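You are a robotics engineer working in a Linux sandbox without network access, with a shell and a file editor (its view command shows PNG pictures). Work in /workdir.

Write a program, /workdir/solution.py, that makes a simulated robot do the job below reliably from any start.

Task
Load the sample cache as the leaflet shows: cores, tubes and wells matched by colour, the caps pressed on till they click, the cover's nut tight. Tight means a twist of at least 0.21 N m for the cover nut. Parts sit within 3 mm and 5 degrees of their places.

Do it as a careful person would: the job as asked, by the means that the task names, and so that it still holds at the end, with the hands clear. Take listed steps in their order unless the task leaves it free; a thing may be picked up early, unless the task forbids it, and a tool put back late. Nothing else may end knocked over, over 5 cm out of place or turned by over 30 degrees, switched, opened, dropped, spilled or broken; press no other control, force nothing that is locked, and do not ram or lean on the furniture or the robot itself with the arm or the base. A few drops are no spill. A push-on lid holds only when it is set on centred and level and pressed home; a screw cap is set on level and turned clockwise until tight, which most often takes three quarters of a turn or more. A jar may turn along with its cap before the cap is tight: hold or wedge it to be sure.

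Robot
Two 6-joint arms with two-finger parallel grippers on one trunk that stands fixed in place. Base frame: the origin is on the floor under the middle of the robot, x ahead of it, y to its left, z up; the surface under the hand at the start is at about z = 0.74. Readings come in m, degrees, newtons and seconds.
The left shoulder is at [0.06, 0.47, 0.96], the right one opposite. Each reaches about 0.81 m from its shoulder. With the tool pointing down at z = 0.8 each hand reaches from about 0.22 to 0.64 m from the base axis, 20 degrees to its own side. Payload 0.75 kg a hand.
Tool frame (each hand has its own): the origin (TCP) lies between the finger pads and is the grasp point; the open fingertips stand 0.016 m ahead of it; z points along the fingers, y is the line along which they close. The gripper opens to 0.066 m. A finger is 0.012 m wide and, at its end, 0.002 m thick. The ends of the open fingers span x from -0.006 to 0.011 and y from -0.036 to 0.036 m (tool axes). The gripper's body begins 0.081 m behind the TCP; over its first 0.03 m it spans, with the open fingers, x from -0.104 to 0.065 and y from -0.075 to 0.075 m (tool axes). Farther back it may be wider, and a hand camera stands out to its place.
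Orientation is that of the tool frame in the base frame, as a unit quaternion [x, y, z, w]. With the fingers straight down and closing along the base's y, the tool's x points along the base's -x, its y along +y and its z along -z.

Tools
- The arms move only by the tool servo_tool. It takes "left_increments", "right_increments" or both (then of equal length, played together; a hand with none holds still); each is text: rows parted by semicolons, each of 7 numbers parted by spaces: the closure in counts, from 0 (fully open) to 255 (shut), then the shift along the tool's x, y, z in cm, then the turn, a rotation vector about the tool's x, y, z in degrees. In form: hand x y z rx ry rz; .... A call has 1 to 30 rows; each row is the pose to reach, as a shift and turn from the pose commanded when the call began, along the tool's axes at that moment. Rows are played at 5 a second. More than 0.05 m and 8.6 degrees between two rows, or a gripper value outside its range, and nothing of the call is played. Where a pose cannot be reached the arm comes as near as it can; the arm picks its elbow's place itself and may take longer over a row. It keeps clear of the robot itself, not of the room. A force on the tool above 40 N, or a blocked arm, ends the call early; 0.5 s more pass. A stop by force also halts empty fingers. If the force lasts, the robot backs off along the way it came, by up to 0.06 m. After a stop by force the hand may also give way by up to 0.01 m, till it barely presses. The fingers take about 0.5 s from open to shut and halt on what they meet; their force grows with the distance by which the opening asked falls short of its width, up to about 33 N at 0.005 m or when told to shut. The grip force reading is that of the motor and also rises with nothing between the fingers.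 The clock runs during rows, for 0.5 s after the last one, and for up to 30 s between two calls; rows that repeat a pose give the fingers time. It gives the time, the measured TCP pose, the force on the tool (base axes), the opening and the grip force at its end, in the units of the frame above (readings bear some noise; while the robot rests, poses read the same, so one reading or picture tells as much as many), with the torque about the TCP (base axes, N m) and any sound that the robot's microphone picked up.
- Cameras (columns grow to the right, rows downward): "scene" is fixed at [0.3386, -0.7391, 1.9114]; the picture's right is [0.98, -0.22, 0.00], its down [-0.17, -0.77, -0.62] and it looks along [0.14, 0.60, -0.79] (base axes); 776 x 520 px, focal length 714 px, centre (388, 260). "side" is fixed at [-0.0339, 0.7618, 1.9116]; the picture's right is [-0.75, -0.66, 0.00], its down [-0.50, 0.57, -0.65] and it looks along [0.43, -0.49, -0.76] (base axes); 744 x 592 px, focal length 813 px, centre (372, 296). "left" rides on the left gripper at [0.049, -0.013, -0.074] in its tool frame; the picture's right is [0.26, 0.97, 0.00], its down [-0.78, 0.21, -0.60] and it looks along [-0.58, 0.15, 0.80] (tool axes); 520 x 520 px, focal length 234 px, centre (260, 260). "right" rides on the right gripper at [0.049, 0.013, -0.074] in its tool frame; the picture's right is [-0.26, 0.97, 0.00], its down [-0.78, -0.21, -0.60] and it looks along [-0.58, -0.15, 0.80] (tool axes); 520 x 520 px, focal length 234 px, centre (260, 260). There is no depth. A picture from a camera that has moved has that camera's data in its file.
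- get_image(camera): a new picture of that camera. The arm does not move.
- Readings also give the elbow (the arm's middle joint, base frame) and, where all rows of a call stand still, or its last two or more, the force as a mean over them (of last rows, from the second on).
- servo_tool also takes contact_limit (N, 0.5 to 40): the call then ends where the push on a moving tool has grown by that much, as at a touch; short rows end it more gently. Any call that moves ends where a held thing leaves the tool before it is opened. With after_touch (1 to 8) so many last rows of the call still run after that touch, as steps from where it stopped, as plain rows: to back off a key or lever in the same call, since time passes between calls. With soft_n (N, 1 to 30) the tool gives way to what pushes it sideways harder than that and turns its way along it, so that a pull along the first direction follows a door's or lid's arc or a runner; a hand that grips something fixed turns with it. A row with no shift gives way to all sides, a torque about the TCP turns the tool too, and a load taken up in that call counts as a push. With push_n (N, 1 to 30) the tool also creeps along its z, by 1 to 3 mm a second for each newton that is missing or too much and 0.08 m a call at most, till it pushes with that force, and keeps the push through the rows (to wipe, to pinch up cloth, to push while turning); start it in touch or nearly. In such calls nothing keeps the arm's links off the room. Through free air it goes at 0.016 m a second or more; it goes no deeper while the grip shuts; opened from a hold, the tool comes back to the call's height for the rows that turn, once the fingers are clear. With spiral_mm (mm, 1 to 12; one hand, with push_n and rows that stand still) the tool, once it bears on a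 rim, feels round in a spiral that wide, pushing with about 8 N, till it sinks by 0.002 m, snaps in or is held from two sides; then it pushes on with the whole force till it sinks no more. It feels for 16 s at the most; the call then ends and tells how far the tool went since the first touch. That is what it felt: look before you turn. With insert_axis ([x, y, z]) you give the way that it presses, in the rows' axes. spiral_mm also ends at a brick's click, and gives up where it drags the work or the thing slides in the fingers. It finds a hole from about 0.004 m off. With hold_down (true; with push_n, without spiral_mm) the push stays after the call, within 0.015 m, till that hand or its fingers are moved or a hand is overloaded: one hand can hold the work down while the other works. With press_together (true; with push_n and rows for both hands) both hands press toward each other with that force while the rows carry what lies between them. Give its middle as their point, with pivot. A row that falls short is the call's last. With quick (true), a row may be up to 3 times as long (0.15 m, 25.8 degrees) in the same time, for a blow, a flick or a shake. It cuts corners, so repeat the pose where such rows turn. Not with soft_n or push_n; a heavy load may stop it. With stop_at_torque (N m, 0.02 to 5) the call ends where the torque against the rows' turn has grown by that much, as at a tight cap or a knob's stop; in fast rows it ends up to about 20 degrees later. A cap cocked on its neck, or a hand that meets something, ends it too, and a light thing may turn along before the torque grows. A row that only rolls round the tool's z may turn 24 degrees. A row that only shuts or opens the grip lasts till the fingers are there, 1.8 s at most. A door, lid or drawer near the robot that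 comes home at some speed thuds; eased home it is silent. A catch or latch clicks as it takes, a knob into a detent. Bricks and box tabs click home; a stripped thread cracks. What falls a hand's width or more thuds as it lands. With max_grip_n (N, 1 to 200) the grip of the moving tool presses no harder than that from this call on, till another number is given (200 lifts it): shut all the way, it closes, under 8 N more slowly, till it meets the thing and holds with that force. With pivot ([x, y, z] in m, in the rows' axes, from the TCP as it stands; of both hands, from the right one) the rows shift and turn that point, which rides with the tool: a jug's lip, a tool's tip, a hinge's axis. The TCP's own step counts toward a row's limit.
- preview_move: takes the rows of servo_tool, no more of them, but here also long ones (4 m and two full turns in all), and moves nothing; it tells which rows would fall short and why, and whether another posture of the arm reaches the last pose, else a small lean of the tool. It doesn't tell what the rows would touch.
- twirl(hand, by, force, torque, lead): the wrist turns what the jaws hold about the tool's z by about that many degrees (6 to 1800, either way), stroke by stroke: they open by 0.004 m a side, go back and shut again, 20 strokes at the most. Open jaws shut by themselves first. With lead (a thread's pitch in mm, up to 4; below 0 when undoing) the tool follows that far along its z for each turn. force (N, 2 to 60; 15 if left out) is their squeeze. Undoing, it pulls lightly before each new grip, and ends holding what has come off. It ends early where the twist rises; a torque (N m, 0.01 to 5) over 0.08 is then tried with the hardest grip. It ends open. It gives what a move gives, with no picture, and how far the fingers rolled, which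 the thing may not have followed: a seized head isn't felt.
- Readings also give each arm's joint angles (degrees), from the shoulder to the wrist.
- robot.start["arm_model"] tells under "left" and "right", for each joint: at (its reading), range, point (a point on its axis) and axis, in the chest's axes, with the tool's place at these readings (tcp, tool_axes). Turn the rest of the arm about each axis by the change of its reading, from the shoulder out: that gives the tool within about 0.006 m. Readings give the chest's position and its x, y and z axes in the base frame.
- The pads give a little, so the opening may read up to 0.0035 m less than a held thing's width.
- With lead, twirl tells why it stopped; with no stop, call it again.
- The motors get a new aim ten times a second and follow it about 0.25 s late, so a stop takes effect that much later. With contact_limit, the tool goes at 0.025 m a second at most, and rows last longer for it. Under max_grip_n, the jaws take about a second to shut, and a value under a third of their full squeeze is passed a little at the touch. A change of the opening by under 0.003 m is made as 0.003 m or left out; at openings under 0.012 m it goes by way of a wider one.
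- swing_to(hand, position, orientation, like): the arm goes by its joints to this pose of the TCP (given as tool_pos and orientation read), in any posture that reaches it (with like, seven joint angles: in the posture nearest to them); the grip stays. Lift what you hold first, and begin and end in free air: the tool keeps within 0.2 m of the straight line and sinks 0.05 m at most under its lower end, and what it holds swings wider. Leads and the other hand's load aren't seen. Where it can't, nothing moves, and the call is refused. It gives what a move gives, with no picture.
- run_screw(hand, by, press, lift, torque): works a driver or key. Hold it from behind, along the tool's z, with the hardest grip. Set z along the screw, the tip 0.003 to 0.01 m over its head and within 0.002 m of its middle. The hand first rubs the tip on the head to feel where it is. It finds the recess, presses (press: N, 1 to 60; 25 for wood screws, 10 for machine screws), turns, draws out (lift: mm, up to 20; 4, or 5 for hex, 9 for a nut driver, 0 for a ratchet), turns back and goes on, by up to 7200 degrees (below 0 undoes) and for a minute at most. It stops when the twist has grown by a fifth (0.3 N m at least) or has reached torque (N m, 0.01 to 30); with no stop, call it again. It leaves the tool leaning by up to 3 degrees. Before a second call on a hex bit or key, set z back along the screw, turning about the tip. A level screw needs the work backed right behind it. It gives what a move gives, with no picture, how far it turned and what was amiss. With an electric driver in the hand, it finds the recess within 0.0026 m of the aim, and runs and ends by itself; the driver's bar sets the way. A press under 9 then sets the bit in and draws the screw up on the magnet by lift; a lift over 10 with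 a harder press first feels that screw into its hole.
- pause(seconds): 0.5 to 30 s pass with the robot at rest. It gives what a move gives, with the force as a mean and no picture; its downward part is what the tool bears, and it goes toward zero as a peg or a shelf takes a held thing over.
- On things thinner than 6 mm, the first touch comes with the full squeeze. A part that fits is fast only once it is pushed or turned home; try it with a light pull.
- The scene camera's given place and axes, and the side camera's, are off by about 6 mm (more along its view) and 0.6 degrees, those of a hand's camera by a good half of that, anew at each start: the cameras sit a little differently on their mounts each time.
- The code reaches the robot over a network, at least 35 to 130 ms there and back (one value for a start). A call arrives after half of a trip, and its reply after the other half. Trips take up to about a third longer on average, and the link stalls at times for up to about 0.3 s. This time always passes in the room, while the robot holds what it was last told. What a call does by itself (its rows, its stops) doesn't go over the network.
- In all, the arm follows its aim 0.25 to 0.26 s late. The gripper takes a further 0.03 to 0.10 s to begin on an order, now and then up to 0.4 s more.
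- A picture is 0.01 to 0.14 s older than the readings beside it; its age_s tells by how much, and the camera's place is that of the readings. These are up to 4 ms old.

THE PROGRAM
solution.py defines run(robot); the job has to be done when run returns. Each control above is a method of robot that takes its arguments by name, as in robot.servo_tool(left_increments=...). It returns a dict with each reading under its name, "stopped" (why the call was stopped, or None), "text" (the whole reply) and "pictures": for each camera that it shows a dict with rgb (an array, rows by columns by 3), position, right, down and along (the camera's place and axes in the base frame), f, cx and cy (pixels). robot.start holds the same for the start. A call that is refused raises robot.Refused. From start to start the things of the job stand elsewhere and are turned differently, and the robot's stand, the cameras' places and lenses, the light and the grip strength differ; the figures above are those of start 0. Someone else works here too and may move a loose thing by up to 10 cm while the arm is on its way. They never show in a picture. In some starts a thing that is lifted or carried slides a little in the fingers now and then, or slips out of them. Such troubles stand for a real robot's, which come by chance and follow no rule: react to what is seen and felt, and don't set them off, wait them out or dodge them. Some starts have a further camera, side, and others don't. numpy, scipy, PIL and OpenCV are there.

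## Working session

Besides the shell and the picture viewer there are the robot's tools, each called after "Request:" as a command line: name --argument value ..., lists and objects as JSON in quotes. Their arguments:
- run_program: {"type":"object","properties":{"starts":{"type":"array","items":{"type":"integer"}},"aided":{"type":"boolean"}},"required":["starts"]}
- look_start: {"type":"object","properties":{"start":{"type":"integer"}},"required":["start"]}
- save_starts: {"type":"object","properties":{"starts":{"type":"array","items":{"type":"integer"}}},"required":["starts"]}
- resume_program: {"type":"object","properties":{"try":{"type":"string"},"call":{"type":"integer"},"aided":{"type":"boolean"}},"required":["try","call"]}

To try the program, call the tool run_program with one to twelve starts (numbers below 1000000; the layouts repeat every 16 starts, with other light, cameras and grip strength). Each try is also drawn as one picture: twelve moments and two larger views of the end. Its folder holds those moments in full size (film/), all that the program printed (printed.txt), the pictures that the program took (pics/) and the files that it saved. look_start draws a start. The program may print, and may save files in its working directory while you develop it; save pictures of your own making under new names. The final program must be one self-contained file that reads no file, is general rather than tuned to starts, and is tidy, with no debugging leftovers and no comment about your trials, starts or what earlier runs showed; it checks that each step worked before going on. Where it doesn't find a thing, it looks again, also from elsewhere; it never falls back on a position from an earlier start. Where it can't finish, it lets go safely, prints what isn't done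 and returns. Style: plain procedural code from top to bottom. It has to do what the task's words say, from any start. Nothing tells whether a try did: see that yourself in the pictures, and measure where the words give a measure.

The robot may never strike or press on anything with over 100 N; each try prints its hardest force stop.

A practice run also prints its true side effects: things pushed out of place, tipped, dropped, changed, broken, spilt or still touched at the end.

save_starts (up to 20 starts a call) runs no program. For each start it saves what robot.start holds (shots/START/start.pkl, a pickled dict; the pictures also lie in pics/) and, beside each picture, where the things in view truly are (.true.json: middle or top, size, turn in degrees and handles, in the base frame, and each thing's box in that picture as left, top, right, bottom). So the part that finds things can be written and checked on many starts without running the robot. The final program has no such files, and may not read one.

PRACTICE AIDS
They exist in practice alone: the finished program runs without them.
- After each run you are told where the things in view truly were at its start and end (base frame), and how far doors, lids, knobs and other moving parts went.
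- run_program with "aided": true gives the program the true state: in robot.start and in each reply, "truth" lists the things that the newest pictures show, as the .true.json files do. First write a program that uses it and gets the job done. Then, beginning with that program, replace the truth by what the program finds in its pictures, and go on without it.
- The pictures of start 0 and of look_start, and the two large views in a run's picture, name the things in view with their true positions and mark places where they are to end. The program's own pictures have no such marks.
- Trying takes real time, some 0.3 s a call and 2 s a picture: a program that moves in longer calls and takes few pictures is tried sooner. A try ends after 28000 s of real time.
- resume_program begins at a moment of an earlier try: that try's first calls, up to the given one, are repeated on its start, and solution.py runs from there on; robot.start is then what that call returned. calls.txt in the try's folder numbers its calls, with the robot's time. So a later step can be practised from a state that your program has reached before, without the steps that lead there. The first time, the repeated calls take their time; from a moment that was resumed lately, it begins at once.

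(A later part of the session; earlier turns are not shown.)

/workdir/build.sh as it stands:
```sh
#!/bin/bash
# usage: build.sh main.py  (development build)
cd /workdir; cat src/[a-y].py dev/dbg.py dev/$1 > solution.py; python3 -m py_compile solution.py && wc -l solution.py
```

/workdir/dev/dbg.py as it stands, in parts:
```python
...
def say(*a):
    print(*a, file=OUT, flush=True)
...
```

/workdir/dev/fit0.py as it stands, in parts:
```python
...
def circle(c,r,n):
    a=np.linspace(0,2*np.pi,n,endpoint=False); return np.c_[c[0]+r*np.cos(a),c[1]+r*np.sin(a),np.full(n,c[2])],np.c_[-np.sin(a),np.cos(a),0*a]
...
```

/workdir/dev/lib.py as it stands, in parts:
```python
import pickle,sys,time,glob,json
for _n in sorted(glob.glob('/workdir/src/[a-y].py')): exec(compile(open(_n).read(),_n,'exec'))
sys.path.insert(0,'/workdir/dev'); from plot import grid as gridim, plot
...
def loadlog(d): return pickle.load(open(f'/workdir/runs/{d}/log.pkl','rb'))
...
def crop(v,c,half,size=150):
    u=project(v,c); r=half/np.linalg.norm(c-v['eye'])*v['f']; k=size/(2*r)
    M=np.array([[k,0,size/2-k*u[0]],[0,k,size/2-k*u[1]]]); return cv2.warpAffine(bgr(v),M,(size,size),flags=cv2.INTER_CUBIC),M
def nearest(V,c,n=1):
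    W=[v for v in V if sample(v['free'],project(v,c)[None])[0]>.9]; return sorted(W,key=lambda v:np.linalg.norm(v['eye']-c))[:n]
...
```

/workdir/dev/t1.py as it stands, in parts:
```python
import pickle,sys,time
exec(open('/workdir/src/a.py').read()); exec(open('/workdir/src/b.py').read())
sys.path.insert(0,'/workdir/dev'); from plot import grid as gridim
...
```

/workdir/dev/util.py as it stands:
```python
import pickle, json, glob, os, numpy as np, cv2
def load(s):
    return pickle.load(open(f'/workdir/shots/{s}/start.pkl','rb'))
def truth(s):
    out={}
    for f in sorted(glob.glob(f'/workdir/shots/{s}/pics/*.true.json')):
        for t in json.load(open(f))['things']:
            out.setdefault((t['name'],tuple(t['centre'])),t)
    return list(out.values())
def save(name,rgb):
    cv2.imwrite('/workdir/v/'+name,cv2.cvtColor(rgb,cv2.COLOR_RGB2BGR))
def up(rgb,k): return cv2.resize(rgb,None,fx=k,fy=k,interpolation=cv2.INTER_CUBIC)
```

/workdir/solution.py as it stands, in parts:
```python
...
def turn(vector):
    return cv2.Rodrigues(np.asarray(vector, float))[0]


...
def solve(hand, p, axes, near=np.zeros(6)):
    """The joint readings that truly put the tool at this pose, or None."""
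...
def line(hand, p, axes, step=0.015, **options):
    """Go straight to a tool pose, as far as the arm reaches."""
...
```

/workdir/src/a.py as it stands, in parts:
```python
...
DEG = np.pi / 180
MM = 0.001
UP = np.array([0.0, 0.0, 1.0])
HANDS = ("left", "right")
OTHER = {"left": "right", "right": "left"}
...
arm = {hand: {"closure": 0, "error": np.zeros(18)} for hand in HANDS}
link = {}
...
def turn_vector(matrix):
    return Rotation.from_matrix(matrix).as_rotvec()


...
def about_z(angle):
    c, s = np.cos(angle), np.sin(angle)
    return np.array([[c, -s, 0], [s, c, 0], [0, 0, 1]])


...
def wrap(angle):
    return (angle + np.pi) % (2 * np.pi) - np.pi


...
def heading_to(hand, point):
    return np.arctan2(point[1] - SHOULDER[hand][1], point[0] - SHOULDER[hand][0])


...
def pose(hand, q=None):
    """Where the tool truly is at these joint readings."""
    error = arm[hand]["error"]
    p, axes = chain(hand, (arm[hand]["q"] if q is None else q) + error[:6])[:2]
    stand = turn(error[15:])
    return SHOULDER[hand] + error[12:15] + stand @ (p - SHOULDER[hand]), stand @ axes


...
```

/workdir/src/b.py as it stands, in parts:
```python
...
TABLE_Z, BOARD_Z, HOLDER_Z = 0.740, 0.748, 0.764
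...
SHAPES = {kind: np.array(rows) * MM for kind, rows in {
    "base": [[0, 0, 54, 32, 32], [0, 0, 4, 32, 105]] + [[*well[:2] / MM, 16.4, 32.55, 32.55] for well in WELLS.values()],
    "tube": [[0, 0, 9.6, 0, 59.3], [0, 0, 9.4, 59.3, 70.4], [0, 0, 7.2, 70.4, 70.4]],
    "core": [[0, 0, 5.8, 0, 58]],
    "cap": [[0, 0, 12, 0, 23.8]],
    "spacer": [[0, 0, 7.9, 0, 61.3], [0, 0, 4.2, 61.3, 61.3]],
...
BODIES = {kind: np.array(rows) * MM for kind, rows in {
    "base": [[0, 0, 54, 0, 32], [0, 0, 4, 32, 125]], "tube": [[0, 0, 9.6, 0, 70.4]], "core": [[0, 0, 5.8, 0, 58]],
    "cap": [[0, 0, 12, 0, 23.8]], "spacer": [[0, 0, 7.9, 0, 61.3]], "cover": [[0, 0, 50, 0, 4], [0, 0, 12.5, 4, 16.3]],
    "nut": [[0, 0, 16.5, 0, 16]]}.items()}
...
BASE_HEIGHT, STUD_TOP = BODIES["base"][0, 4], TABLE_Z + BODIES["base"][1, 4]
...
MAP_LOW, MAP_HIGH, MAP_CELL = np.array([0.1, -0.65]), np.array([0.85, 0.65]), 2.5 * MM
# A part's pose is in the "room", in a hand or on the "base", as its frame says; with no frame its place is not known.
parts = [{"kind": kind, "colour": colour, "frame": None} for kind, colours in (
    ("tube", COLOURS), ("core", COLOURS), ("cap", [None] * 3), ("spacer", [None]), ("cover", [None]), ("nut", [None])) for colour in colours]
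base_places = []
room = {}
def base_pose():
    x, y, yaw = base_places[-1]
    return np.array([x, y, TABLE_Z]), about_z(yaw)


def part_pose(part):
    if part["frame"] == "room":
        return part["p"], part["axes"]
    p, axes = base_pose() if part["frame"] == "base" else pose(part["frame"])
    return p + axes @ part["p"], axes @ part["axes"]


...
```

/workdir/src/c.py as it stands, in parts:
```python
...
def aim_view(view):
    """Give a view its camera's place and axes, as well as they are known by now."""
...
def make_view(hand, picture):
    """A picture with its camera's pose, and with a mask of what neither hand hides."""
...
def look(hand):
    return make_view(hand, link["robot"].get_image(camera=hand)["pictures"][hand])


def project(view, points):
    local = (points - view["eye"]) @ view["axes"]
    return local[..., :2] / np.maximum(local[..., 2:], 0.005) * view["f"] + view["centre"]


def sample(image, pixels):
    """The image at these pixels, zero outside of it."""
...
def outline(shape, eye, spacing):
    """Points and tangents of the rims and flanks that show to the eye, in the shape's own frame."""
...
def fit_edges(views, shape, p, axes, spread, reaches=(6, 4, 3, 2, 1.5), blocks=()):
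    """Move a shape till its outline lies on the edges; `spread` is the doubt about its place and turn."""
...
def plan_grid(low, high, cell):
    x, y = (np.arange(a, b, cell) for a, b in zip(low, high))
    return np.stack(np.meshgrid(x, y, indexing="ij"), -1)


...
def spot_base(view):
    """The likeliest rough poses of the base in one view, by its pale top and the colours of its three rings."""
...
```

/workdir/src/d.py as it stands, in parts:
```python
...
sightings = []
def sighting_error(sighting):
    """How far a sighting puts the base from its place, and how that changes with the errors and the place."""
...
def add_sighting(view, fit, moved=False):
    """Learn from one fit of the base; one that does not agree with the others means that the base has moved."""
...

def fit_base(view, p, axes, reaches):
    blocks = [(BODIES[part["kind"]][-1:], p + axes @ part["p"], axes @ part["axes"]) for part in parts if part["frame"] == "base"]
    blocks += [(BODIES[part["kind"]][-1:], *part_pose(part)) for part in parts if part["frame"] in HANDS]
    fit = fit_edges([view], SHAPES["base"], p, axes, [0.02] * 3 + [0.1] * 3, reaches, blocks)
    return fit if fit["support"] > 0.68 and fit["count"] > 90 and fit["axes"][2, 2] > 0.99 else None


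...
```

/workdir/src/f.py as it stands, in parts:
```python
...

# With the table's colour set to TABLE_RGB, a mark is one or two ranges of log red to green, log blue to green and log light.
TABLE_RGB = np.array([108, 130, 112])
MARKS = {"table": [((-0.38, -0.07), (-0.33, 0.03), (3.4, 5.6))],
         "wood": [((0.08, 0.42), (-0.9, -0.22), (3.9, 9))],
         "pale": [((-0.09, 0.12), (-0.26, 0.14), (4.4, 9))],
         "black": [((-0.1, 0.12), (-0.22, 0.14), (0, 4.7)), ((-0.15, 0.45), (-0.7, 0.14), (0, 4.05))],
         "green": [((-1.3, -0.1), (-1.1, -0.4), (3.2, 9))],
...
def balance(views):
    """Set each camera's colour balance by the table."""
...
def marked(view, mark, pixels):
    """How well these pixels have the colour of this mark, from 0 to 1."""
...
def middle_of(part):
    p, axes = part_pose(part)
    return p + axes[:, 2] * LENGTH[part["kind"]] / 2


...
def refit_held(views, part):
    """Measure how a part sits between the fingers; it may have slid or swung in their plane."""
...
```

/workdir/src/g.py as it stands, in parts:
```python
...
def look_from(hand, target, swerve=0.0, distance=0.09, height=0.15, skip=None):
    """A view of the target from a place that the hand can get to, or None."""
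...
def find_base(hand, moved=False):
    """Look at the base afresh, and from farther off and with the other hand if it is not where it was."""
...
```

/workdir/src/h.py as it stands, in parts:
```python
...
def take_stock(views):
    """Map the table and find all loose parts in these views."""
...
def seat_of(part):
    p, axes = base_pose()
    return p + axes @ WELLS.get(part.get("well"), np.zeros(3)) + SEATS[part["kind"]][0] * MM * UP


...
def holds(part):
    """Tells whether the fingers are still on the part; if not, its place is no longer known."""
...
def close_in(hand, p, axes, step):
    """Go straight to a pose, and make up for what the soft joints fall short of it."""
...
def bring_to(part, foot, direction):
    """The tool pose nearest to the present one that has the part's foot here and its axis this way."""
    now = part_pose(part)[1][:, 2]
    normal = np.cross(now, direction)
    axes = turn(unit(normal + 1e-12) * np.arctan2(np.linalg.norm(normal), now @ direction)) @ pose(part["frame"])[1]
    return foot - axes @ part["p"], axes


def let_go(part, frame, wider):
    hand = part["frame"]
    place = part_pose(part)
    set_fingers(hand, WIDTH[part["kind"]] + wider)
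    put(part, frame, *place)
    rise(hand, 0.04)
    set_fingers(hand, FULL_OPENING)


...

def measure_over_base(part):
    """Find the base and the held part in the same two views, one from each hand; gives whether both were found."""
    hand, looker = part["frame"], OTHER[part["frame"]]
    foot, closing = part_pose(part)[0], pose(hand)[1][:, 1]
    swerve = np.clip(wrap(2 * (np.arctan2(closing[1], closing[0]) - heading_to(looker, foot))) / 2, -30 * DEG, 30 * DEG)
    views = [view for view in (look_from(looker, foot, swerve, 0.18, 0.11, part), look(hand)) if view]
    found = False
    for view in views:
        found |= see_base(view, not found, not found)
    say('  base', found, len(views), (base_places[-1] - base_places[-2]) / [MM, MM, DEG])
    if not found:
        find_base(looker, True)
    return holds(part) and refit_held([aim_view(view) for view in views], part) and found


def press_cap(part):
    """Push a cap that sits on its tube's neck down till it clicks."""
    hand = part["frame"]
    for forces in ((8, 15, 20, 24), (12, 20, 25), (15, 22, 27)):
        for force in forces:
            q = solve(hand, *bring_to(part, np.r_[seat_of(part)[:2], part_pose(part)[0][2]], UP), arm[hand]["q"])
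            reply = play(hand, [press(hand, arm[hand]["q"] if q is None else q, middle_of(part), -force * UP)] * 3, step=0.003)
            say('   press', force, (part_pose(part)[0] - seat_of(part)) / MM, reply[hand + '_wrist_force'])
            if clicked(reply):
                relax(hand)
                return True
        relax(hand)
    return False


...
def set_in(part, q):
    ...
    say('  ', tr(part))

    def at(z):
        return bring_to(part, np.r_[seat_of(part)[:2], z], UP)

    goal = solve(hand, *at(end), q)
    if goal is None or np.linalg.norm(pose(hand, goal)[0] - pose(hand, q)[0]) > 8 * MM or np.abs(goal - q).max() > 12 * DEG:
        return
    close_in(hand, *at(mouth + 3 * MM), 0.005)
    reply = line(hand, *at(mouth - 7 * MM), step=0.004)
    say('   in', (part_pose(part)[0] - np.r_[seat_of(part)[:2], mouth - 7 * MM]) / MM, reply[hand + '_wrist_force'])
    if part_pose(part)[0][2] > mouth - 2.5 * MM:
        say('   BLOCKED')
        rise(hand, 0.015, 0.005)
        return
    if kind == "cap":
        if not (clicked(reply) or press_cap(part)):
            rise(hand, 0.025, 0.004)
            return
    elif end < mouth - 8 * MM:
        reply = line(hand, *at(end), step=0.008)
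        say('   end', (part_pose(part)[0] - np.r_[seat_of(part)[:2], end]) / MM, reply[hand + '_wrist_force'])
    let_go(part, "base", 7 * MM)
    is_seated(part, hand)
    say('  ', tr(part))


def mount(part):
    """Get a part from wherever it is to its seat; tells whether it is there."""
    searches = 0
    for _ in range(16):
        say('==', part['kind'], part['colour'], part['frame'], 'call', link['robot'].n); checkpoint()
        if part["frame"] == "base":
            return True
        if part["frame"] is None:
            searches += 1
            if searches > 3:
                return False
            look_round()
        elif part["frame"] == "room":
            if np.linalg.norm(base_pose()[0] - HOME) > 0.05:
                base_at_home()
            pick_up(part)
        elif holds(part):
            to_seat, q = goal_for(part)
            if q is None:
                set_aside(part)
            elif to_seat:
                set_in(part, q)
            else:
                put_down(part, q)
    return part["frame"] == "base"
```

```bash
cd /workdir && cat > dev/t33.py <<'E'
exec(open('/workdir/dev/lib.py').read())
def loadck(d,n=None):
    f=sorted(glob.glob(f'runs/{d}/ck/*.pkl'),key=lambda f:int(f.split('/')[-1][:-4]))[-1] if n is None else f'runs/{d}/ck/{n}.pkl'
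    a,p,b,s,r,l=pickle.load(open(f,'rb'))
    for h in HANDS: arm[h].update(a[h])
    parts[:]=p; base_places[:]=b; room.update(r); sightings[:]=s; link.update(l)
def resid(s):
    v=aim_view(s); p,A=v['eye']+v['axes']@s['p'],v['axes']@s['turn']; x,y,yaw=base_places[s['place']]
    return (p-[x,y,TABLE_Z])/MM,turn_vector(A@about_z(-yaw))/DEG,sighting_error(s)[0]
if __name__=='__main__':
    loadck(sys.argv[1],int(sys.argv[2])); np.set_printoptions(precision=1)
    for h in HANDS: print(arm[h]['error']/np.r_[[DEG]*6,[MM]*3,[DEG]*3,[MM]*3,[DEG]*3])
    for s in sightings[int(sys.argv[3]):]:
        a,b,e=resid(s); print(s['hand'][0],s['place'],np.round(s['q']/DEG).astype(int),a,b,round(e@e),base_places[s['place']]/[MM,MM,DEG])
E
python3 dev/t33.py 014_start3 586 -34
```

```text
[ 0.1 -0.3  0.3 -2.   0.6  1.6 -2.2  0.   4.1 -0.2 -0.2  0.  -0.5  1.3  0.1 -0.2  0.1  0. ]
[-0.8  0.1  0.3  0.4  3.7  0.1 -1.6 -3.3 -0.3 -0.4  0.3  0.   0.5 -1.3  1.5  0.3  0.2 -0. ]
r 6 [ 85  11 118 -47  33  85] [ 0.2  0.4 -0.2] [ 0.3 -0.2  0.3] 2 [302.1  -1.4  98.2]
l 7 [-63  37  57   8  77 -35] [-0.1  0.   0.3] [ 0.   0.2 -0. ] 1 [302.1  -1.2  98.2]
r 8 [ 77   5 128 -50  25  81] [0.5 0.2 0.5] [ 0.2 -0.3 -0.3] 5 [302.2  -1.3  98.1]
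l 8 [-63  42  68   8  62 -37] [-0.6  0.1  0.5] [0.1 0.5 0.1] 22 [302.2  -1.3  98.1]
r 8 [ 77   5 128 -50  25  80] [ 0.3 -0.3  0.2] [-0.  -0.4 -0.3] 3 [302.2  -1.3  98.1]
l 9 [-62  27  76   2  71  -3] [-0.  -0.1 -0. ] [-0.1  0.1 -0. ] 0 [302.   -1.5  98.1]
r 10 [ 85   6 114 -40  39  76] [ 1.3  0.8 -0.9] [ 0.4 -0.7  0.2] 5 [302.2  -1.3  98.2]
l 10 [-62  29  81   3  64  -3] [ 0.3 -0.8 -0.4] [-1.3 -0.3 -0.3] 3 [302.2  -1.3  98.2]
r 10 [ 85   6 114 -40  39  76] [ 1.8  0.7 -1.8] [ 0.3 -0.7  0.2] 8 [302.2  -1.3  98.2]
l 11 [-61  41  53   2  81  -2] [ 0.1 -0.  -0.1] [-0.1 -0.2  0. ] 1 [302.2  -1.2  98.2]
r 12 [ 81   2 120 -41  38  77] [0.  0.2 0.7] [ 0.2 -0.2  0.1] 5 [301.9  -1.4  98.2]
l 12 [-61  43  58   2  74  -2] [-0.   0.1  0.1] [ 0.3  0.  -0. ] 3 [301.9  -1.4  98.2]
r 12 [ 80   2 120 -41  38  77] [-0.2 -0.4  0.4] [-0.1 -0.1  0.1] 2 [301.9  -1.4  98.2]
l 13 [-65  37  59  -1  80  44] [-0.1  0.  -0. ] [ 0.1  0.1 -0. ] 1 [302.3  -1.7  98.2]
r 14 [ 97 -10 128 -40  47  84] [-0.3  0.2  0.1] [ 0.2 -0.3  1.2] 4 [302.2  -1.3  98.1]
l 14 [-65  39  65  -1  72  44] [ 0.1 -0.1 -0.2] [ 0.1  0.  -0.1] 1 [302.2  -1.3  98.1]
r 14 [ 97 -10 128 -40  47  84] [ 2.3  2.1 -1.7] [ 0.8 -0.6  0.8] 7 [302.2  -1.3  98.1]
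r 15 [ 64  38  64   4  65 -28] [ 0.  -0.1 -0.2] [-0.2 -0.1 -0. ] 2 [301.9  -1.   98.2]
l 16 [-85  -2 126  45  43 -84] [ 0.4 -0.6 -0.1] [-0.5 -0.3  0.1] 3 [302.   -1.   98.1]
r 16 [ 64  41  69   4  58 -29] [ 0.3 -0.1 -0.3] [ 0.1 -0.1 -0.1] 3 [302.   -1.   98.1]
l 16 [-85  -2 126  45  43 -84] [ 0.3 -0.2 -0.7] [-0.4 -0.2  0.1] 5 [302.   -1.   98.1]
r 17 [65 25 86  0 55 -6] [ 0.1 -0.1  0.1] [-0.2 -0.2 -0. ] 1 [302.1  -1.3  98. ]
l 18 [-87   4 118  43  42 -79] [ 0.6 -0.5 -0.1] [-0.4 -0.5 -0.1] 4 [302.6  -1.2  98.2]
r 18 [65 29 89  0 48 -6] [-0.3 -0.4 -0. ] [-0.   0.3  0.1] 4 [302.6  -1.2  98.2]
l 18 [-87   3 118  43  42 -79] [ 0.7  0.  -0.2] [-0.3 -0.4  0.1] 4 [302.6  -1.2  98.2]
l 19 [-63  39  63   8  69 -36] [-0.2 -0.   0.2] [-0.   0.4 -0. ] 5 [301.9  -1.6  98.2]
r 20 [ 56  -6 129   6  18 -10] [ 0.4  1.2 -1.4] [ 0.2 -0.1 -0. ] 5 [304.3  -4.   98.3]
r 21 [ 55  -6 130   8  19 -12] [ 0.1  0.1 -0.5] [-0.3  0.   0. ] 2 [304.1  -4.2  98.3]
r 22 [ 56  -6 130   7  19 -11] [ 0.4  0.8 -1.2] [-0.  -0.3 -0.2] 5 [304.5  -4.5  98.3]
r 23 [ 55  -6 129   8  19 -12] [ 0.3  0.5 -1.2] [-0.4 -0.1 -0. ] 9 [304.3  -5.8  98. ]
r 24 [ 55  -7 130   7  19 -12] [ 0.4  0.1 -0.7] [-0.4 -0.4 -0.3] 7 [304.4  -5.2  98.4]
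r 25 [ 55  -7 130   8  18 -13] [ 0.5  1.6 -1.7] [ 0.3 -0.1 -0.1] 7 [304.4  -4.4  98.3]
r 26 [ 56  -6 130   7  18 -12] [ 0.2  0.9 -1.1] [-0.1 -0.2 -0.1] 5 [304.5  -4.8  98.4]
r 26 [ 56  -6 130   7  18 -12] [ 0.5 -0.  -0.5] [-0.3 -0.3 -0.3] 6 [304.5  -4.8  98.4]
```

```bash
cd /workdir && cat > dev/t34.py <<'E'
exec(open('/workdir/dev/t33.py').read().split("if __name__")[0])
def views_of(d,a,b):
    keep=[dict(arm[h]) for h in HANDS],base_places[:]
    L,err,bp,_=loadlog(d); files={c:sorted(glob.glob(f'/workdir/runs/{d}/pics/*_{c}.png'),key=lambda f:int(f.split('/')[-1].split('_')[0]))[1:] for c in HANDS}; out=[]
    for n,name,kw,r,st in L:
        for c,P in r['pictures'].items():
            if c in HANDS:
                fn=files[c].pop(0)
                if a<=n<=b:
                    for h in HANDS: arm[h].update(q=st[h]['q'],opening=st[h]['opening'])
                    v=make_view(c,dict(P,rgb=cv2.imread(fn)[...,::-1].copy())); v.update(n=n,arms=st,truth=r.get('truth')); out.append(v)
    return out
def setarms(v):
    for h in HANDS: arm[h].update(q=v['arms'][h]['q'],opening=v['arms'][h]['opening'])
def draw(v,shape,p,A,im=None,col=(0,255,255)):
    im=bgr(v) if im is None else im
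    P=p+outline(shape,(v['eye']-p)@A,.003)[0]@A.T
    for u in project(v,P): cv2.circle(im,tuple(np.rint(u).astype(int)),0,col,1)
    return im
if __name__=='__main__':
    d=sys.argv[1]; loadck(d,int(sys.argv[2])); V=views_of(d,int(sys.argv[2]),int(sys.argv[3])); ims=[]
    for v in V:
        setarms(v); p,A=base_pose()
        blocks=[(BODIES[x["kind"]][-1:],*part_pose(x)) for x in parts if x["frame"] in HANDS+('base',)]
        f=fit_edges([v],SHAPES["base"],p,A,[.02]*3+[.1]*3,(5,3,2,1.5,1.5),blocks); print(v['n'],v['hand'],f['support'],f['count'],(f['p']-p)/MM)
        ims.append(draw(v,SHAPES['base'],f['p'],f['axes']))
    cv2.imwrite('v/a.png',np.hstack(ims[:3]))
E
python3 dev/t34.py 014_start3 515 527
```

```text
519 left 0.9418582 183 [-0.83 -0.51  0.23]
523 right 0.8430062 190 [ 2.04 -1.69 -2.06]
524 left 0.9081951 193 [-0.76  0.14  0.49]
```

View /workdir/v/a.png

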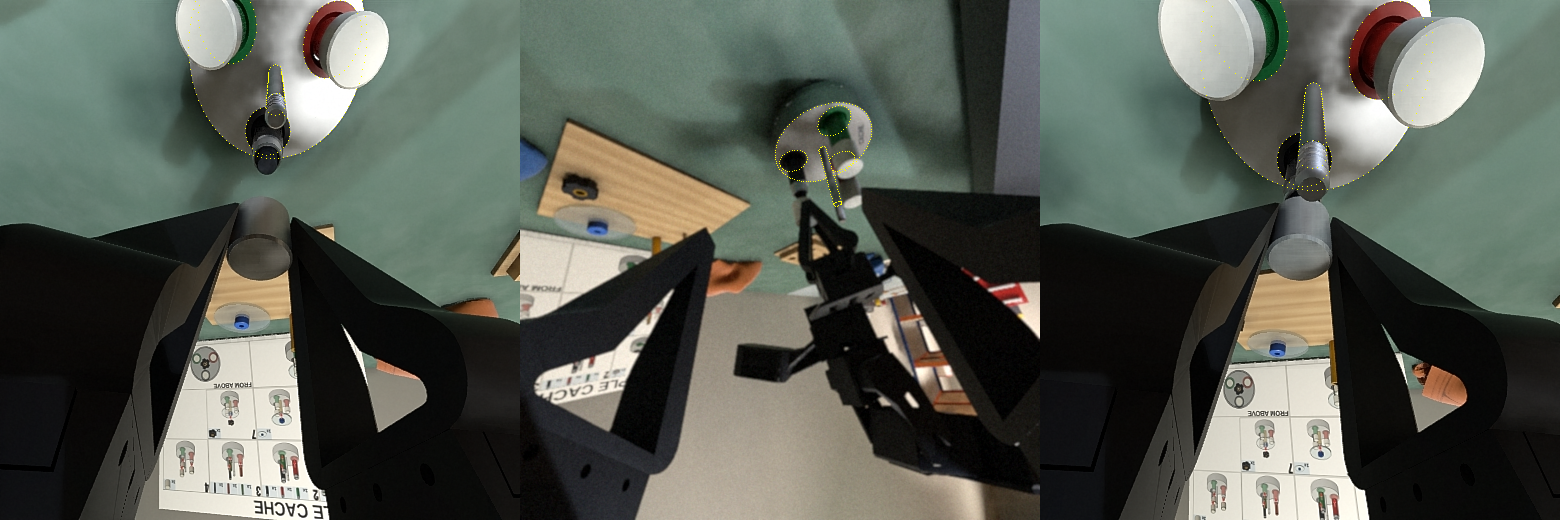

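```bash
cd /workdir && python3 - <<'E'
def sub(f,a,b,n=1):
    s=open(f).read(); assert s.count(a)>=1,(f,a); open(f,'w').write(s.replace(a,b))
s=open('src/h.py').read(); a=s.index('def measure_over_base('); b=s.index('def press_cap(')
s=s[:a]+'''def measure_over_base(part):
    """Find the base and the held part in the same two views, the holding hand's first; tells whether both were found."""
    hand, looker = part["frame"], OTHER[part["frame"]]
    foot, closing = part_pose(part)[0], pose(hand)[1][:, 1]
    swerve = np.clip(wrap(2 * (np.arctan2(closing[1], closing[0]) - heading_to(looker, foot))) / 2, -30 * DEG, 30 * DEG)
    side = look_from(looker, foot, swerve, 0.18, 0.11, part)
    views = [view for view in (look(hand), side) if view]
    first = next((view for view in views if see_base(view, True, False)), None)
    say('  base', first and first['hand'], len(views), (base_places[-1] - base_places[-2]) / [MM, MM, DEG])
    if first is None:
        find_base(looker, True)
        return False
    return holds(part) and refit_held([line_up(view) for view in views], part)


'''+s[b:]
open('src/h.py','w').write(s)
s=open('src/d.py').read(); a=s.index('def fit_base(')
s=s[:a].rstrip()+'''


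def fit_base(view, p, axes):
    """The base's outline fitted in one view from about this pose, or None."""
    blocks = [(BODIES[part["kind"]][-1:], p + axes @ part["p"], axes @ part["axes"]) for part in parts if part["frame"] == "base"]
    blocks += [(BODIES[part["kind"]][-1:], *part_pose(part)) for part in parts if part["frame"] in HANDS]
    for reaches in ((5, 3, 2, 1.5, 1.5), (9, 6, 4, 3, 2, 1.5, 1.5)):
        fit = fit_edges([view], SHAPES["base"], p, axes, [0.02] * 3 + [0.1] * 3, reaches, blocks)
        if fit["support"] > 0.68 and fit["count"] > 90 and fit["axes"][2, 2] > 0.99:
            return fit
    return None


def see_base(view, moved=False, search=True):
    """Look for the base in a view, first where it was; tells whether it is in there."""
    fit = fit_base(view, *base_pose()) if base_places else None
    if fit is None and search:
        fit = next(filter(None, (fit_base(view, p, axes) for p, axes in spot_base(view))), None)
    if fit:
        add_sighting(view, fit, moved)
    return fit is not None


def line_up(view):
    """Shift a view's camera so that it sees the base's top just where that is known to be."""
    fit = fit_base(aim_view(view), *base_pose())
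    if fit:
        say('    line up', view['hand'], (base_pose()[0] + BASE_HEIGHT * UP - fit["p"] - BASE_HEIGHT * fit["axes"][:, 2]) / MM)
        view["eye"] = view["eye"] + base_pose()[0] - fit["p"] + BASE_HEIGHT * (UP - fit["axes"][:, 2])
    return view
'''
open('src/d.py','w').write(s)
E
cat > dev/t35.py <<'E'
exec(open('/workdir/dev/t34.py').read().split("if __name__")[0]+open('/workdir/dev/t34.py').read().split('\n',1)[1].split("if __name__")[0] if False else open('/workdir/dev/t33.py').read().split("if __name__")[0]+open('/workdir/dev/t34.py').read().split('\n',1)[1].split("if __name__")[0])
d=sys.argv[1]; loadck(d,int(sys.argv[2])); V=views_of(d,int(sys.argv[3]),int(sys.argv[4])); print(len(V)); c=np.array(eval(sys.argv[5]))
for p in parts:
    if p['frame']=='room': p['frame']=None
DEBUG=True; stock_report=lambda:''; take_stock(V)
ims=[crop(v,c,.06,220)[0] for v in nearest(V,c,7)]; cv2.imwrite('v/a.png',np.hstack(ims))
E
ls runs/014_start14/ck | sort -n | head -3; python3 dev/t35.py 014_start14 280 170 236 "[.635,.426,.775]" | grep -v "cap\|red\|green\|spacer\|cover"
```

```text
280.pkl
292.pkl
309.pkl
22
     cand ('core', 'black') [1.4  0.82 0.91 1.67] [501.08 326.8  777.03] [ 0. -0.  1.] free
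     cand ('nut', None) [1.4  0.87 0.8  1.63] [ 502.96 -138.05  756.2 ] [-0.01 -0.06  1.  ] free
     cand ('core', 'black') [1.4  0.48 0.39 0.86] [ 486.15 -133.32  768.15] [-0.38  0.11  0.92] 
     cand ('tube', 'black') [1.4  0.46 0.37 0.81] [ 488.18 -135.37  777.4 ] [-0.41  0.34  0.85] free
     cand ('nut', None) [1.4  0.35 0.29 0.62] [554.22 398.06 758.7 ] [ 0.29 -0.05  0.95] 
     cand ('core', 'black') [1.4  0.35 0.25 0.58] [553.99 387.71 793.12] [ 0. -0.  1.] 
     cand ('tube', 'black') [1.4  0.35 0.22 0.56] [556.13 391.92 798.85] [-0.01  0.01  1.  ] free
     cand ('tube', 'black') [1.2  0.35 0.22 0.56] [556.13 391.92 798.85] [-0.01  0.01  1.  ] free
     cand ('tube', 'black') [1.2  0.25 0.2  0.47] [657.17 428.73 774.56] [ 0.   -0.01  1.  ] free
     cand ('tube', 'black') [1.2  0.24 0.24 0.4 ] [188.42 -32.77 766.6 ] [ 0.6  -0.44  0.67] free
     cand ('tube', 'black') [1.   0.35 0.22 0.56] [556.13 391.92 798.85] [-0.01  0.01  1.  ] free
     cand ('tube', 'black') [1.   0.25 0.2  0.47] [657.17 428.73 774.56] [ 0.   -0.01  1.  ] free
     cand ('tube', 'black') [1.   0.24 0.24 0.4 ] [188.42 -32.77 766.6 ] [ 0.6  -0.44  0.67] free
stock 
```

View /workdir/v/a.png

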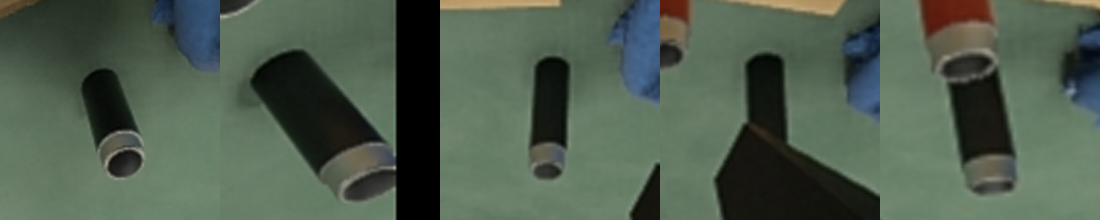

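```bash
cd /workdir && python3 - <<'E'
s=open('dev/t34.py').read().split('\n',1)[1].split("if __name__")[0]
open('dev/lib2.py','w').write(open('dev/t33.py').read().split("if __name__")[0]+s)
s=open('dev/t35.py').read().split('\n',1)[1]
open('dev/t35.py','w').write("exec(open('/workdir/dev/lib2.py').read())\n"+s)
E
cat > dev/t36.py <<'E'
exec(open('/workdir/dev/lib2.py').read())
d='014_start14'; loadck(d,280); V=views_of(d,170,236); balance(V); c=np.array([.637,.4265,.77])
def tones(v,P):
    rgb=sample(cv2.GaussianBlur(v['rgb'].astype(np.float32),(0,0),.6),project(v,P))*arm[v['hand']]['gain']; l=np.log(rgb+8); return np.c_[l[:,0]-l[:,1],l[:,2]-l[:,1],l.mean(1)]
for v in nearest(V,c,7):
    P=c+np.outer([-.02,0,.02],UP); print(v['n'],tones(v,P).ravel(),marked(v,'black',project(v,P)),marked(v,'table',project(v,P)))
print(arm['left']['gain'],arm['right']['gain'])
# darkest table
for d,a,b in [('014_start%d'%i,128,192) for i in (3,5,6,7,8,9,10,11,12,13,15)]:
    loadck(d); V=views_of(d,a,b); balance(V); T=[]
    G=np.insert(plan_grid(MAP_LOW,MAP_HIGH,MAP_CELL),2,TABLE_Z,-1)[room['floor']<.7401]; G=G[(G[:,0]<.72)&(np.abs(G[:,1])<.45)][::5]
    for v in V:
        ok=sample(v['free'],project(v,G))>.99; t=tones(v,G[ok]); T.append(t[(t[:,0]<-.1)&(t[:,1]>-.35)&(t[:,1]<.05)])
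    T=np.vstack(T); print(d,np.percentile(T[:,2],[.1,.3,1,3,10,50]))
E
python3 dev/t36.py
```

```text
233 [-0.2  -0.21  2.96 -0.17 -0.16  2.97 -0.02 -0.04  4.39] [0.   0.16 0.78] [0. 0. 0.]
227 [-0.22 -0.19  3.29 -0.14 -0.17  3.35  0.1  -0.27  3.54] [0.   0.65 1.  ] [0.18 0.35 0.  ]
236 [-0.22 -0.19  3.16 -0.12 -0.14  3.32 -0.04 -0.14  3.4 ] [0.   0.88 1.  ] [0.   0.27 0.05]
230 [-0.18 -0.16  3.1  -0.12 -0.18  3.3   0.09 -0.24  3.74] [0.05 0.88 0.  ] [0.  0.2 0. ]
221 [ 0.01 -0.07  3.86  0.01 -0.21  3.46  0.05 -0.2   3.52] [1. 1. 1.] [0. 0. 0.]
[1.08 1.07 1.11] [1.   0.99 1.01]
014_start3 [3.69 3.89 4.12 4.34 4.57 4.82]
014_start5 [3.31 3.64 4.05 4.34 4.57 4.82]
014_start6 [3.53 3.74 4.12 4.36 4.59 4.82]
014_start7 [3.58 3.86 4.15 4.34 4.58 4.83]
014_start8 [3.56 3.82 4.11 4.34 4.58 4.82]
014_start9 [3.34 3.77 4.15 4.35 4.56 4.82]
014_start10 [3.46 3.74 4.05 4.28 4.55 4.81]
014_start11 [3.54 3.81 4.18 4.37 4.6  4.83]
014_start12 [3.51 3.73 4.12 4.33 4.54 4.82]
014_start13 [3.53 3.77 4.18 4.35 4.57 4.83]
014_start15 [3.39 3.7  4.05 4.3  4.57 4.84]
```

```bash
cd /workdir && python3 - <<'E'
def sub(f,a,b,n=1):
    s=open(f).read(); assert s.count(a)>=1,(f,a); open(f,'w').write(s.replace(a,b))
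sub('src/f.py','''((-0.15, 0.45), (-0.7, 0.14), (0, 4.05))],''','''((-0.15, 0.45), (-0.7, 0.14), (0, 4.05)), ((-0.35, 0), (-0.38, 0.14), (0, 3.6))],''')
sub('src/f.py','(-0.33, 0.03), (3.4, 5.6))','(-0.33, 0.03), (3.6, 5.6))')
sub('src/f.py','a mark is one or two ranges','a mark is a few ranges')
E
cat > dev/t37.py <<'E'
exec(open('/workdir/dev/lib2.py').read())
import re
stock_report=lambda:''; say=lambda *a:None
for d in sys.argv[1:]:
    n0=min(int(f.split('/')[-1][:-4]) for f in glob.glob(f'runs/{d}/ck/*.pkl')); loadck(d,n0)
    calls=[int(x) for x in re.findall(r'^stock.*call (\d+)',open(f'runs/{d}/out.txt').read(),re.M)]
    L=loadlog(d)[0]; im=[l[0] for l in L if l[1]=='get_image' and l[0]<=n0]
    V=views_of(d,im[-20] if 'start14' not in d else 170,n0 if 'start14' not in d else 236); old=[(p['kind'],p['colour'],middle_of(p)) for p in parts if p['frame']]
    link['false']=0; take_stock(V)
    print(d,len(V),' '.join('%s%s:%s'%((p['colour'] or '')[:1],p['kind'][:3],p['frame'] and '%.2f%s'%(p['dbg'][3],'' if min([np.linalg.norm(middle_of(p)-c) for k,col,c in old if (k,col)==(p['kind'],p['colour'])]+[1])<.003 else '!')) for p in parts),'false %.2f'%link['false'],flush=True)
E
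export OMP_NUM_THREADS=1 OPENBLAS_NUM_THREADS=1; ls runs | grep "^01[34]" | xargs -P2 -n8 python3 dev/t37.py
```

```text
014_start14 22 rtub:1.55 gtub:1.59 btub:1.68! rcor:1.59 gcor:1.61 bcor:1.67 cap:1.75 cap:1.75 cap:1.65 spa:1.74 cov:1.60 nut:1.63 false 0.93
013_start0 20 rtub:1.63 gtub:1.64 btub:1.58 rcor:1.59 gcor:1.60 bcor:1.65 cap:1.77 cap:1.74 cap:1.63 spa:1.64 cov:1.59 nut:1.44 false 0.90
014_start15 20 rtub:1.56 gtub:1.63 btub:1.73 rcor:1.60 gcor:1.58 bcor:1.64 cap:1.76 cap:1.71 cap:1.63 spa:1.36 cov:1.58 nut:1.40 false 0.89
013_start1 20 rtub:1.56 gtub:1.52 btub:1.51 rcor:1.62 gcor:1.58 bcor:1.68 cap:1.77 cap:1.74 cap:1.71 spa:1.72 cov:1.65 nut:1.40 false 1.04
014_start3 20 rtub:1.80 gtub:1.55 btub:1.50 rcor:1.58 gcor:1.57 bcor:1.61 cap:1.68 cap:1.66 cap:1.62 spa:1.54 cov:1.55 nut:1.52 false 0.98
013_start2 20 rtub:1.62 gtub:1.56 btub:1.49 rcor:1.60 gcor:1.58 bcor:1.66 cap:1.75 cap:1.75 cap:1.68 spa:1.73 cov:1.64 nut:1.62 false 0.91
014_start5 20 rtub:1.61 gtub:1.66 btub:1.56 rcor:1.62 gcor:1.58 bcor:1.68 cap:1.77 cap:1.69 cap:1.61 spa:1.65 cov:1.66 nut:1.35 false 1.04
013_start4 20 rtub:1.67 gtub:1.70 btub:1.55 rcor:1.67 gcor:1.58 bcor:1.64 cap:1.75 cap:1.73 cap:1.70 spa:1.42 cov:1.66 nut:1.57 false 0.67
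014_start6 20 rtub:1.65 gtub:1.54 btub:1.66 rcor:1.63 gcor:1.41 bcor:1.64 cap:1.77 cap:1.68 cap:1.61 spa:1.81 cov:1.69 nut:1.61 false 0.90
014_start10 20 rtub:1.57 gtub:1.58 btub:1.55 rcor:1.55 gcor:1.31 bcor:1.63 cap:1.67 cap:1.50 cap:1.47 spa:1.40 cov:1.64 nut:1.36 false 0.98
014_start7 20 rtub:1.60 gtub:1.63 btub:1.54 rcor:1.64 gcor:1.59 bcor:1.66 cap:1.75 cap:1.73 cap:1.68 spa:1.72 cov:1.65 nut:1.60 false 1.25
014_start11 20 rtub:1.59 gtub:1.55 btub:1.54 rcor:1.65 gcor:1.64 bcor:1.70 cap:1.79 cap:1.75 cap:1.72 spa:1.81 cov:1.68 nut:1.55 false 1.00
014_start8 20 rtub:1.44 gtub:1.62 btub:1.60 rcor:1.60 gcor:1.56 bcor:1.70 cap:1.76 cap:1.73 cap:1.69 spa:1.39 cov:1.68 nut:1.62 false 0.92
014_start12 20 rtub:1.62 gtub:1.77 btub:1.73 rcor:1.60 gcor:1.54 bcor:1.63 cap:1.77 cap:1.71 cap:1.69 spa:1.73 cov:1.62 nut:1.53 false 0.89
014_start9 20 rtub:1.66 gtub:1.67 btub:1.47 rcor:1.48 gcor:1.61 bcor:1.64 cap:1.77 cap:1.76 cap:1.69 spa:1.58 cov:1.65 nut:1.58 false 0.83
014_start13 20 rtub:1.61 gtub:1.62 btub:1.55 rcor:1.59 gcor:1.53 bcor:1.61 cap:1.75 cap:1.72 cap:1.72 spa:1.77 cov:1.73 nut:1.61 false 1.01
```

```bash
cd /workdir && f(){ sed -e 's/array//g' | cut -c1-190; }; sed -n '/^== spacer None room/,/^== cover/p' runs/014_start13/out.txt | f; grep -A6 "== tube black room" runs/014_start13/out.txt | head -9 | f;  grep -A3 "== spacer None room" runs/014_start8/out.txt | head -7 | f; echo; sed -n '/^== spacer None room/,/^== cover/p' runs/014_start14/out.txt | f
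```

```text
== spacer None room call 491
  plan right [37.59 61.05 42.13 -2.14 53.15  2.37] lean 25 score 5.1
  refit 0.87 [(0.99, 0.94, ([-0.68, -0.39,  0.91]), ([-0.01, -0.  ,  1.  ])), (0.99, 0.94, ([-0.7 , -0.4 ,  0.91]), ([-0.01, -0.  ,  1.  ]))]
    off [0.09 0.31 1.25]
  shut 0.0144
== spacer None right call 504
  base True 2 [0.22 0.11 0.04]
  held 0 0.98 130 0.91 0.91 [ 0.11 -0.02 -0.05] [-0.14 -0.28  0.06]
   truth [-0.5  0.2 -0.9] tilt 0 z [0.88, 0.941] base [0.305, -0.001] -89.0
    off [ 0.84  0.46 -2.57]
    off [ 0.15  0.07 -4.48]
    off [ 0.43 -0.06  1.54]
   in [1.55 0.74 7.87] [5.8, 7.9, 9.6]
   BLOCKED
== spacer None right call 518
  base True 2 [ 0.   -0.21 -0.01]
  held 0 0.95 128 0.88 0.88 [-0.06  0.07  0.11] [-0.05 -0.02  0.02]
   truth [-0.3  0.5 -0.8] tilt 1 z [0.877, 0.938] base [0.305, -0.001] -89.0
    off [ 0.12 -1.4  -2.5 ]
    off [0.99 0.28 0.93]
    off [ 0.49 -0.32  1.11]
   in [1.64 0.94 7.83] [-4.7, -7.8, 1.1]
   BLOCKED
== spacer None right call 528
  base True 2 [0.04 0.14 0.04]
  held 0 0.92 129 0.85 0.85 [ 0.06  0.09 -0.26] [-0.1  -0.13  0.05]
   truth [-0.3  0.7 -0.9] tilt 1 z [0.875, 0.937] base [0.305, -0.001] -89.0
    off [ 0.69 -0.52 -0.94]
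    off [0.17 0.77 0.68]
   in [ 0.17  0.04 -3.69] [6.5, 9.5, 0.1]
   end [ 0.83 -0.51 -0.71] [0.5, 1.0, -2.9]
  seated? 1.0 18 [ 0.23  0.02 -0.  ] [0.64, 0.52, 0.52, 0.49, 0.5, 0.48]
   truth [ 0.   0.  -0.6] tilt 0 z [0.772, 0.833] base [0.305, -0.001] -89.0
== spacer None base call 541
== cover None room call 541
== tube black room call 250
  plan left [-22.99  59.33  56.79  37.12  73.99  64.26] lean 120 score 3.7
  refit 0.73 [(0.63, 0.79, ([ 1.64,  0.92, -4.51]), ([0.17, 0.96, 0.22])), (0.66, 0.81, ([ 1.27,  0.36, -3.92]), ([0.19, 0.97, 0.18]))]
== tube black room call 259
  plan left [ -1.12  64.18  40.62 -22.07  86.12 -82.75] lean 55 score 2.5
  refit 0.77 [(0.68, 0.85, ([ 0.44,  0.26, -0.07]), ([0.18, 0.96, 0.21])), (0.68, 0.85, ([ 0.44,  0.27, -0.1 ]), ([0.18, 0.96, 0.21]))]
    off [ 0.56 -0.27  2.46]
    off [0.65 0.02 2.35]
    off [-1.16 -0.4  -2.01]
== spacer None room call 517
  plan right [33.65 61.36 57.28 49.22 55.53 87.72] lean 45 score 2.8
  refit 0.69 [(0.85, 0.81, ([-0.89, -0.35,  2.68]), ([ 0.23, -0.97, -0.01])), (0.84, 0.8, ([-0.94, -0.37,  2.79]), ([ 0.23, -0.97, -0.01]))]
== spacer None room call 526
  plan right [33.77 62.38 54.53 46.69 57.71 88.95] lean 50 score 2.3
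  refit 0.7 [(0.86, 0.82, ([-0.15, -0.05, -0.84]), ([ 0.22, -0.97, -0.  ])), (0.85, 0.81, ([ 13.65, -59.91,  -0.84]), ([-0.22,  0.97,  0.  ]))]
    off [-0.37 -0.67  0.89]

== spacer None room call 634
  plan left [-38.92  63.86  37.82   0.89  50.9  -10.69] lean 30 score 5.0
  refit 0.88 [(0.85, 0.79, ([-0.08, -0.1 ,  0.31]), ([-0.,  0.,  1.])), (0.85, 0.79, ([-0.1 , -0.09,  0.34]), ([-0.,  0.,  1.]))]
    off [-2.   -0.37 -0.95]
    off [-0.85  0.27  0.66]
    off [-0.43 -0.4   1.22]
  shut 0.0141
== spacer None left call 646
  ! 647 servo_tool stopped in row 6 (left hand): the held thing left the tool; the commanded pose is now the measured one
== spacer None left call 647
  LOST 0.0
== spacer None None call 650
stock rtube:base gtube:base btube:base rcore:base gcore:base bcore:base cap:base cap:base cap:base spacer:1.31/2.8 cover:1.65/1.7 nut:1.63/0.7 call 712
== spacer None room call 712
  plan left [ -28.95   60.1    55.93  -35.97   43.   -122.92] lean 120 score 2.9
  refit 0.76 [(0.97, 0.92, ([ 0.15, -0.82, -0.45]), ([ 0.34, -0.92,  0.19])), (0.97, 0.92, ([ 0.14, -0.79, -0.37]), ([ 0.34, -0.92,  0.19]))]
    off [-0.93 -1.21 -0.16]
    off [-0.42 -0.1   0.03]
  shut 0.0144
== spacer None left call 725
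  put down [382.41 169.09 747.9 ] [-0.73  0.68 -0.  ] [-41.37  51.62  72.48  -3.36  88.46  -1.65]
  held 0 0.97 69 0.84 0.84 [ 0.26  0.1  -0.23] [-0.   -1.04  0.  ]
== spacer None room call 734
  plan left [-40.93  34.18 145.17  -2.97 -52.04  -1.74] lean 35 score 3.2
  refit 0.57 [(0.9, 0.86, ([-0.  , -0.29, -0.72]), ([-0.73,  0.68,  0.  ])), (0.9, 0.87, ([-44.68,  41.62,  -0.49]), ([ 0.73, -0.68, -0.  ]))]
    off [-0.73  0.18  1.06]
    off [-1.46  1.07 -1.69]
    off [-0.49  0.07  0.45]
  shut 0.0141
== spacer None left call 750
  NOTE base unseen from above 755
  base True 2 [ 0.19  0.09 -0.46]
  held 0 0.91 94 0.82 0.82 [-0.08  0.52 -0.4 ] [-0.58  0.18 -0.41]
   truth [-0.3  0.  -1.5] tilt 179 z [0.879, 0.94] base [0.302, 0.003] -83.0
    off [-1.23 -0.47 -0.47]
    off [-0.95 -0.72 -1.13]
    off [-1.42  0.   -0.47]
   in [-0.92  0.51 -1.46] [-0.6, 3.4, -2.2]
   end [-0.15 -0.13  1.5 ] [-1.6, 7.7, -1.1]
  seated? 1.0 28 [-0.15 -0.02 -0.19] [0.74, 0.6, 0.62, 0.57, 0.58, 0.52]
   truth [ 0.   0.  -0.6] tilt 180 z [0.772, 0.833] base [0.302, 0.003] -83.0
== spacer None base call 772
== cover None room call 772
```

```bash
cd /workdir && python3 - <<'E'
def sub(f,a,b,n=1):
    s=open(f).read(); assert s.count(a)>=1,(f,a); open(f,'w').write(s.replace(a,b))
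sub('src/h.py','''    def at(z):
        return bring_to(part, np.r_[seat_of(part)[:2], z], UP)

    goal = solve(hand, *at(end), q)
''','''    goal = solve(hand, *over_seat(part, end), q)
''')
sub('src/h.py','''    close_in(hand, *at(mouth + 3 * MM), 0.005)
    reply = line(hand, *at(mouth - 7 * MM), step=0.004)
''','''    close_in(hand, *over_seat(part, mouth + 3 * MM), 0.005)
    reply = line(hand, *over_seat(part, mouth - 7 * MM), step=0.004)
''')
sub('src/h.py','''        say('   BLOCKED')
''','''        say('   BLOCKED')
        part["misses"] += 1
''')
sub('src/h.py','''line(hand, *at(end), step=0.008)''','''line(hand, *over_seat(part, end), step=0.008)''')
sub('src/h.py','''def let_go(''','''def over_seat(part, z):
    """The tool pose that has a held part plumb over its seat, with its foot so high; after misses, a little to each side in turn."""
    aside = np.clip(part["misses"] - 1, 0, 3) * 0.6 * MM * about_z(part["misses"] * 137 * DEG)[:2, 0]
    return bring_to(part, np.r_[seat_of(part)[:2] + aside, z], UP)


def let_go(''')
sub('src/h.py','''bring_to(part, np.r_[seat_of(part)[:2], part_pose(part)[0][2]], UP)''','''over_seat(part, part_pose(part)[0][2])''')
sub('src/b.py','''"frame": None} for kind''','''"frame": None, "misses": 0} for kind''')
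sub('src/h.py','for _ in range(16):\n        say','for _ in range(24):\n        say')
E
cat > final.py <<'E'
import re,glob
out=[]
for f in sorted(glob.glob('/workdir/src/[a-y].py')):
    for l in open(f).read().split('\n'):
        if re.search(r"\bsay\(|\bDEBUG\b|'dbg'|link\['false'\]|checkpoint\(",l): continue
        out.append(l)
s='\n'.join(out)
s=re.sub(r'\n{2,}(# -{20,})',r'\n\n\n\1',s); s=re.sub(r'\n{4,}','\n\n\n',s); s=re.sub(r'([^\n])\n\n?(def )',r'\1\n\n\n\2',s)
open('/workdir/solution.py','w').write(s.strip()+'\n')
E
python3 final.py && python3 -m py_compile solution.py && wc solution.py && python3 -m pyflakes solution.py 2>&1 | head; awk 'length>140' solution.py | wc -l; ./build.sh m4.py
```

```text
 1705 11013 81027 solution.py
python3.13: No module named pyflakes
8
1810 solution.py
```

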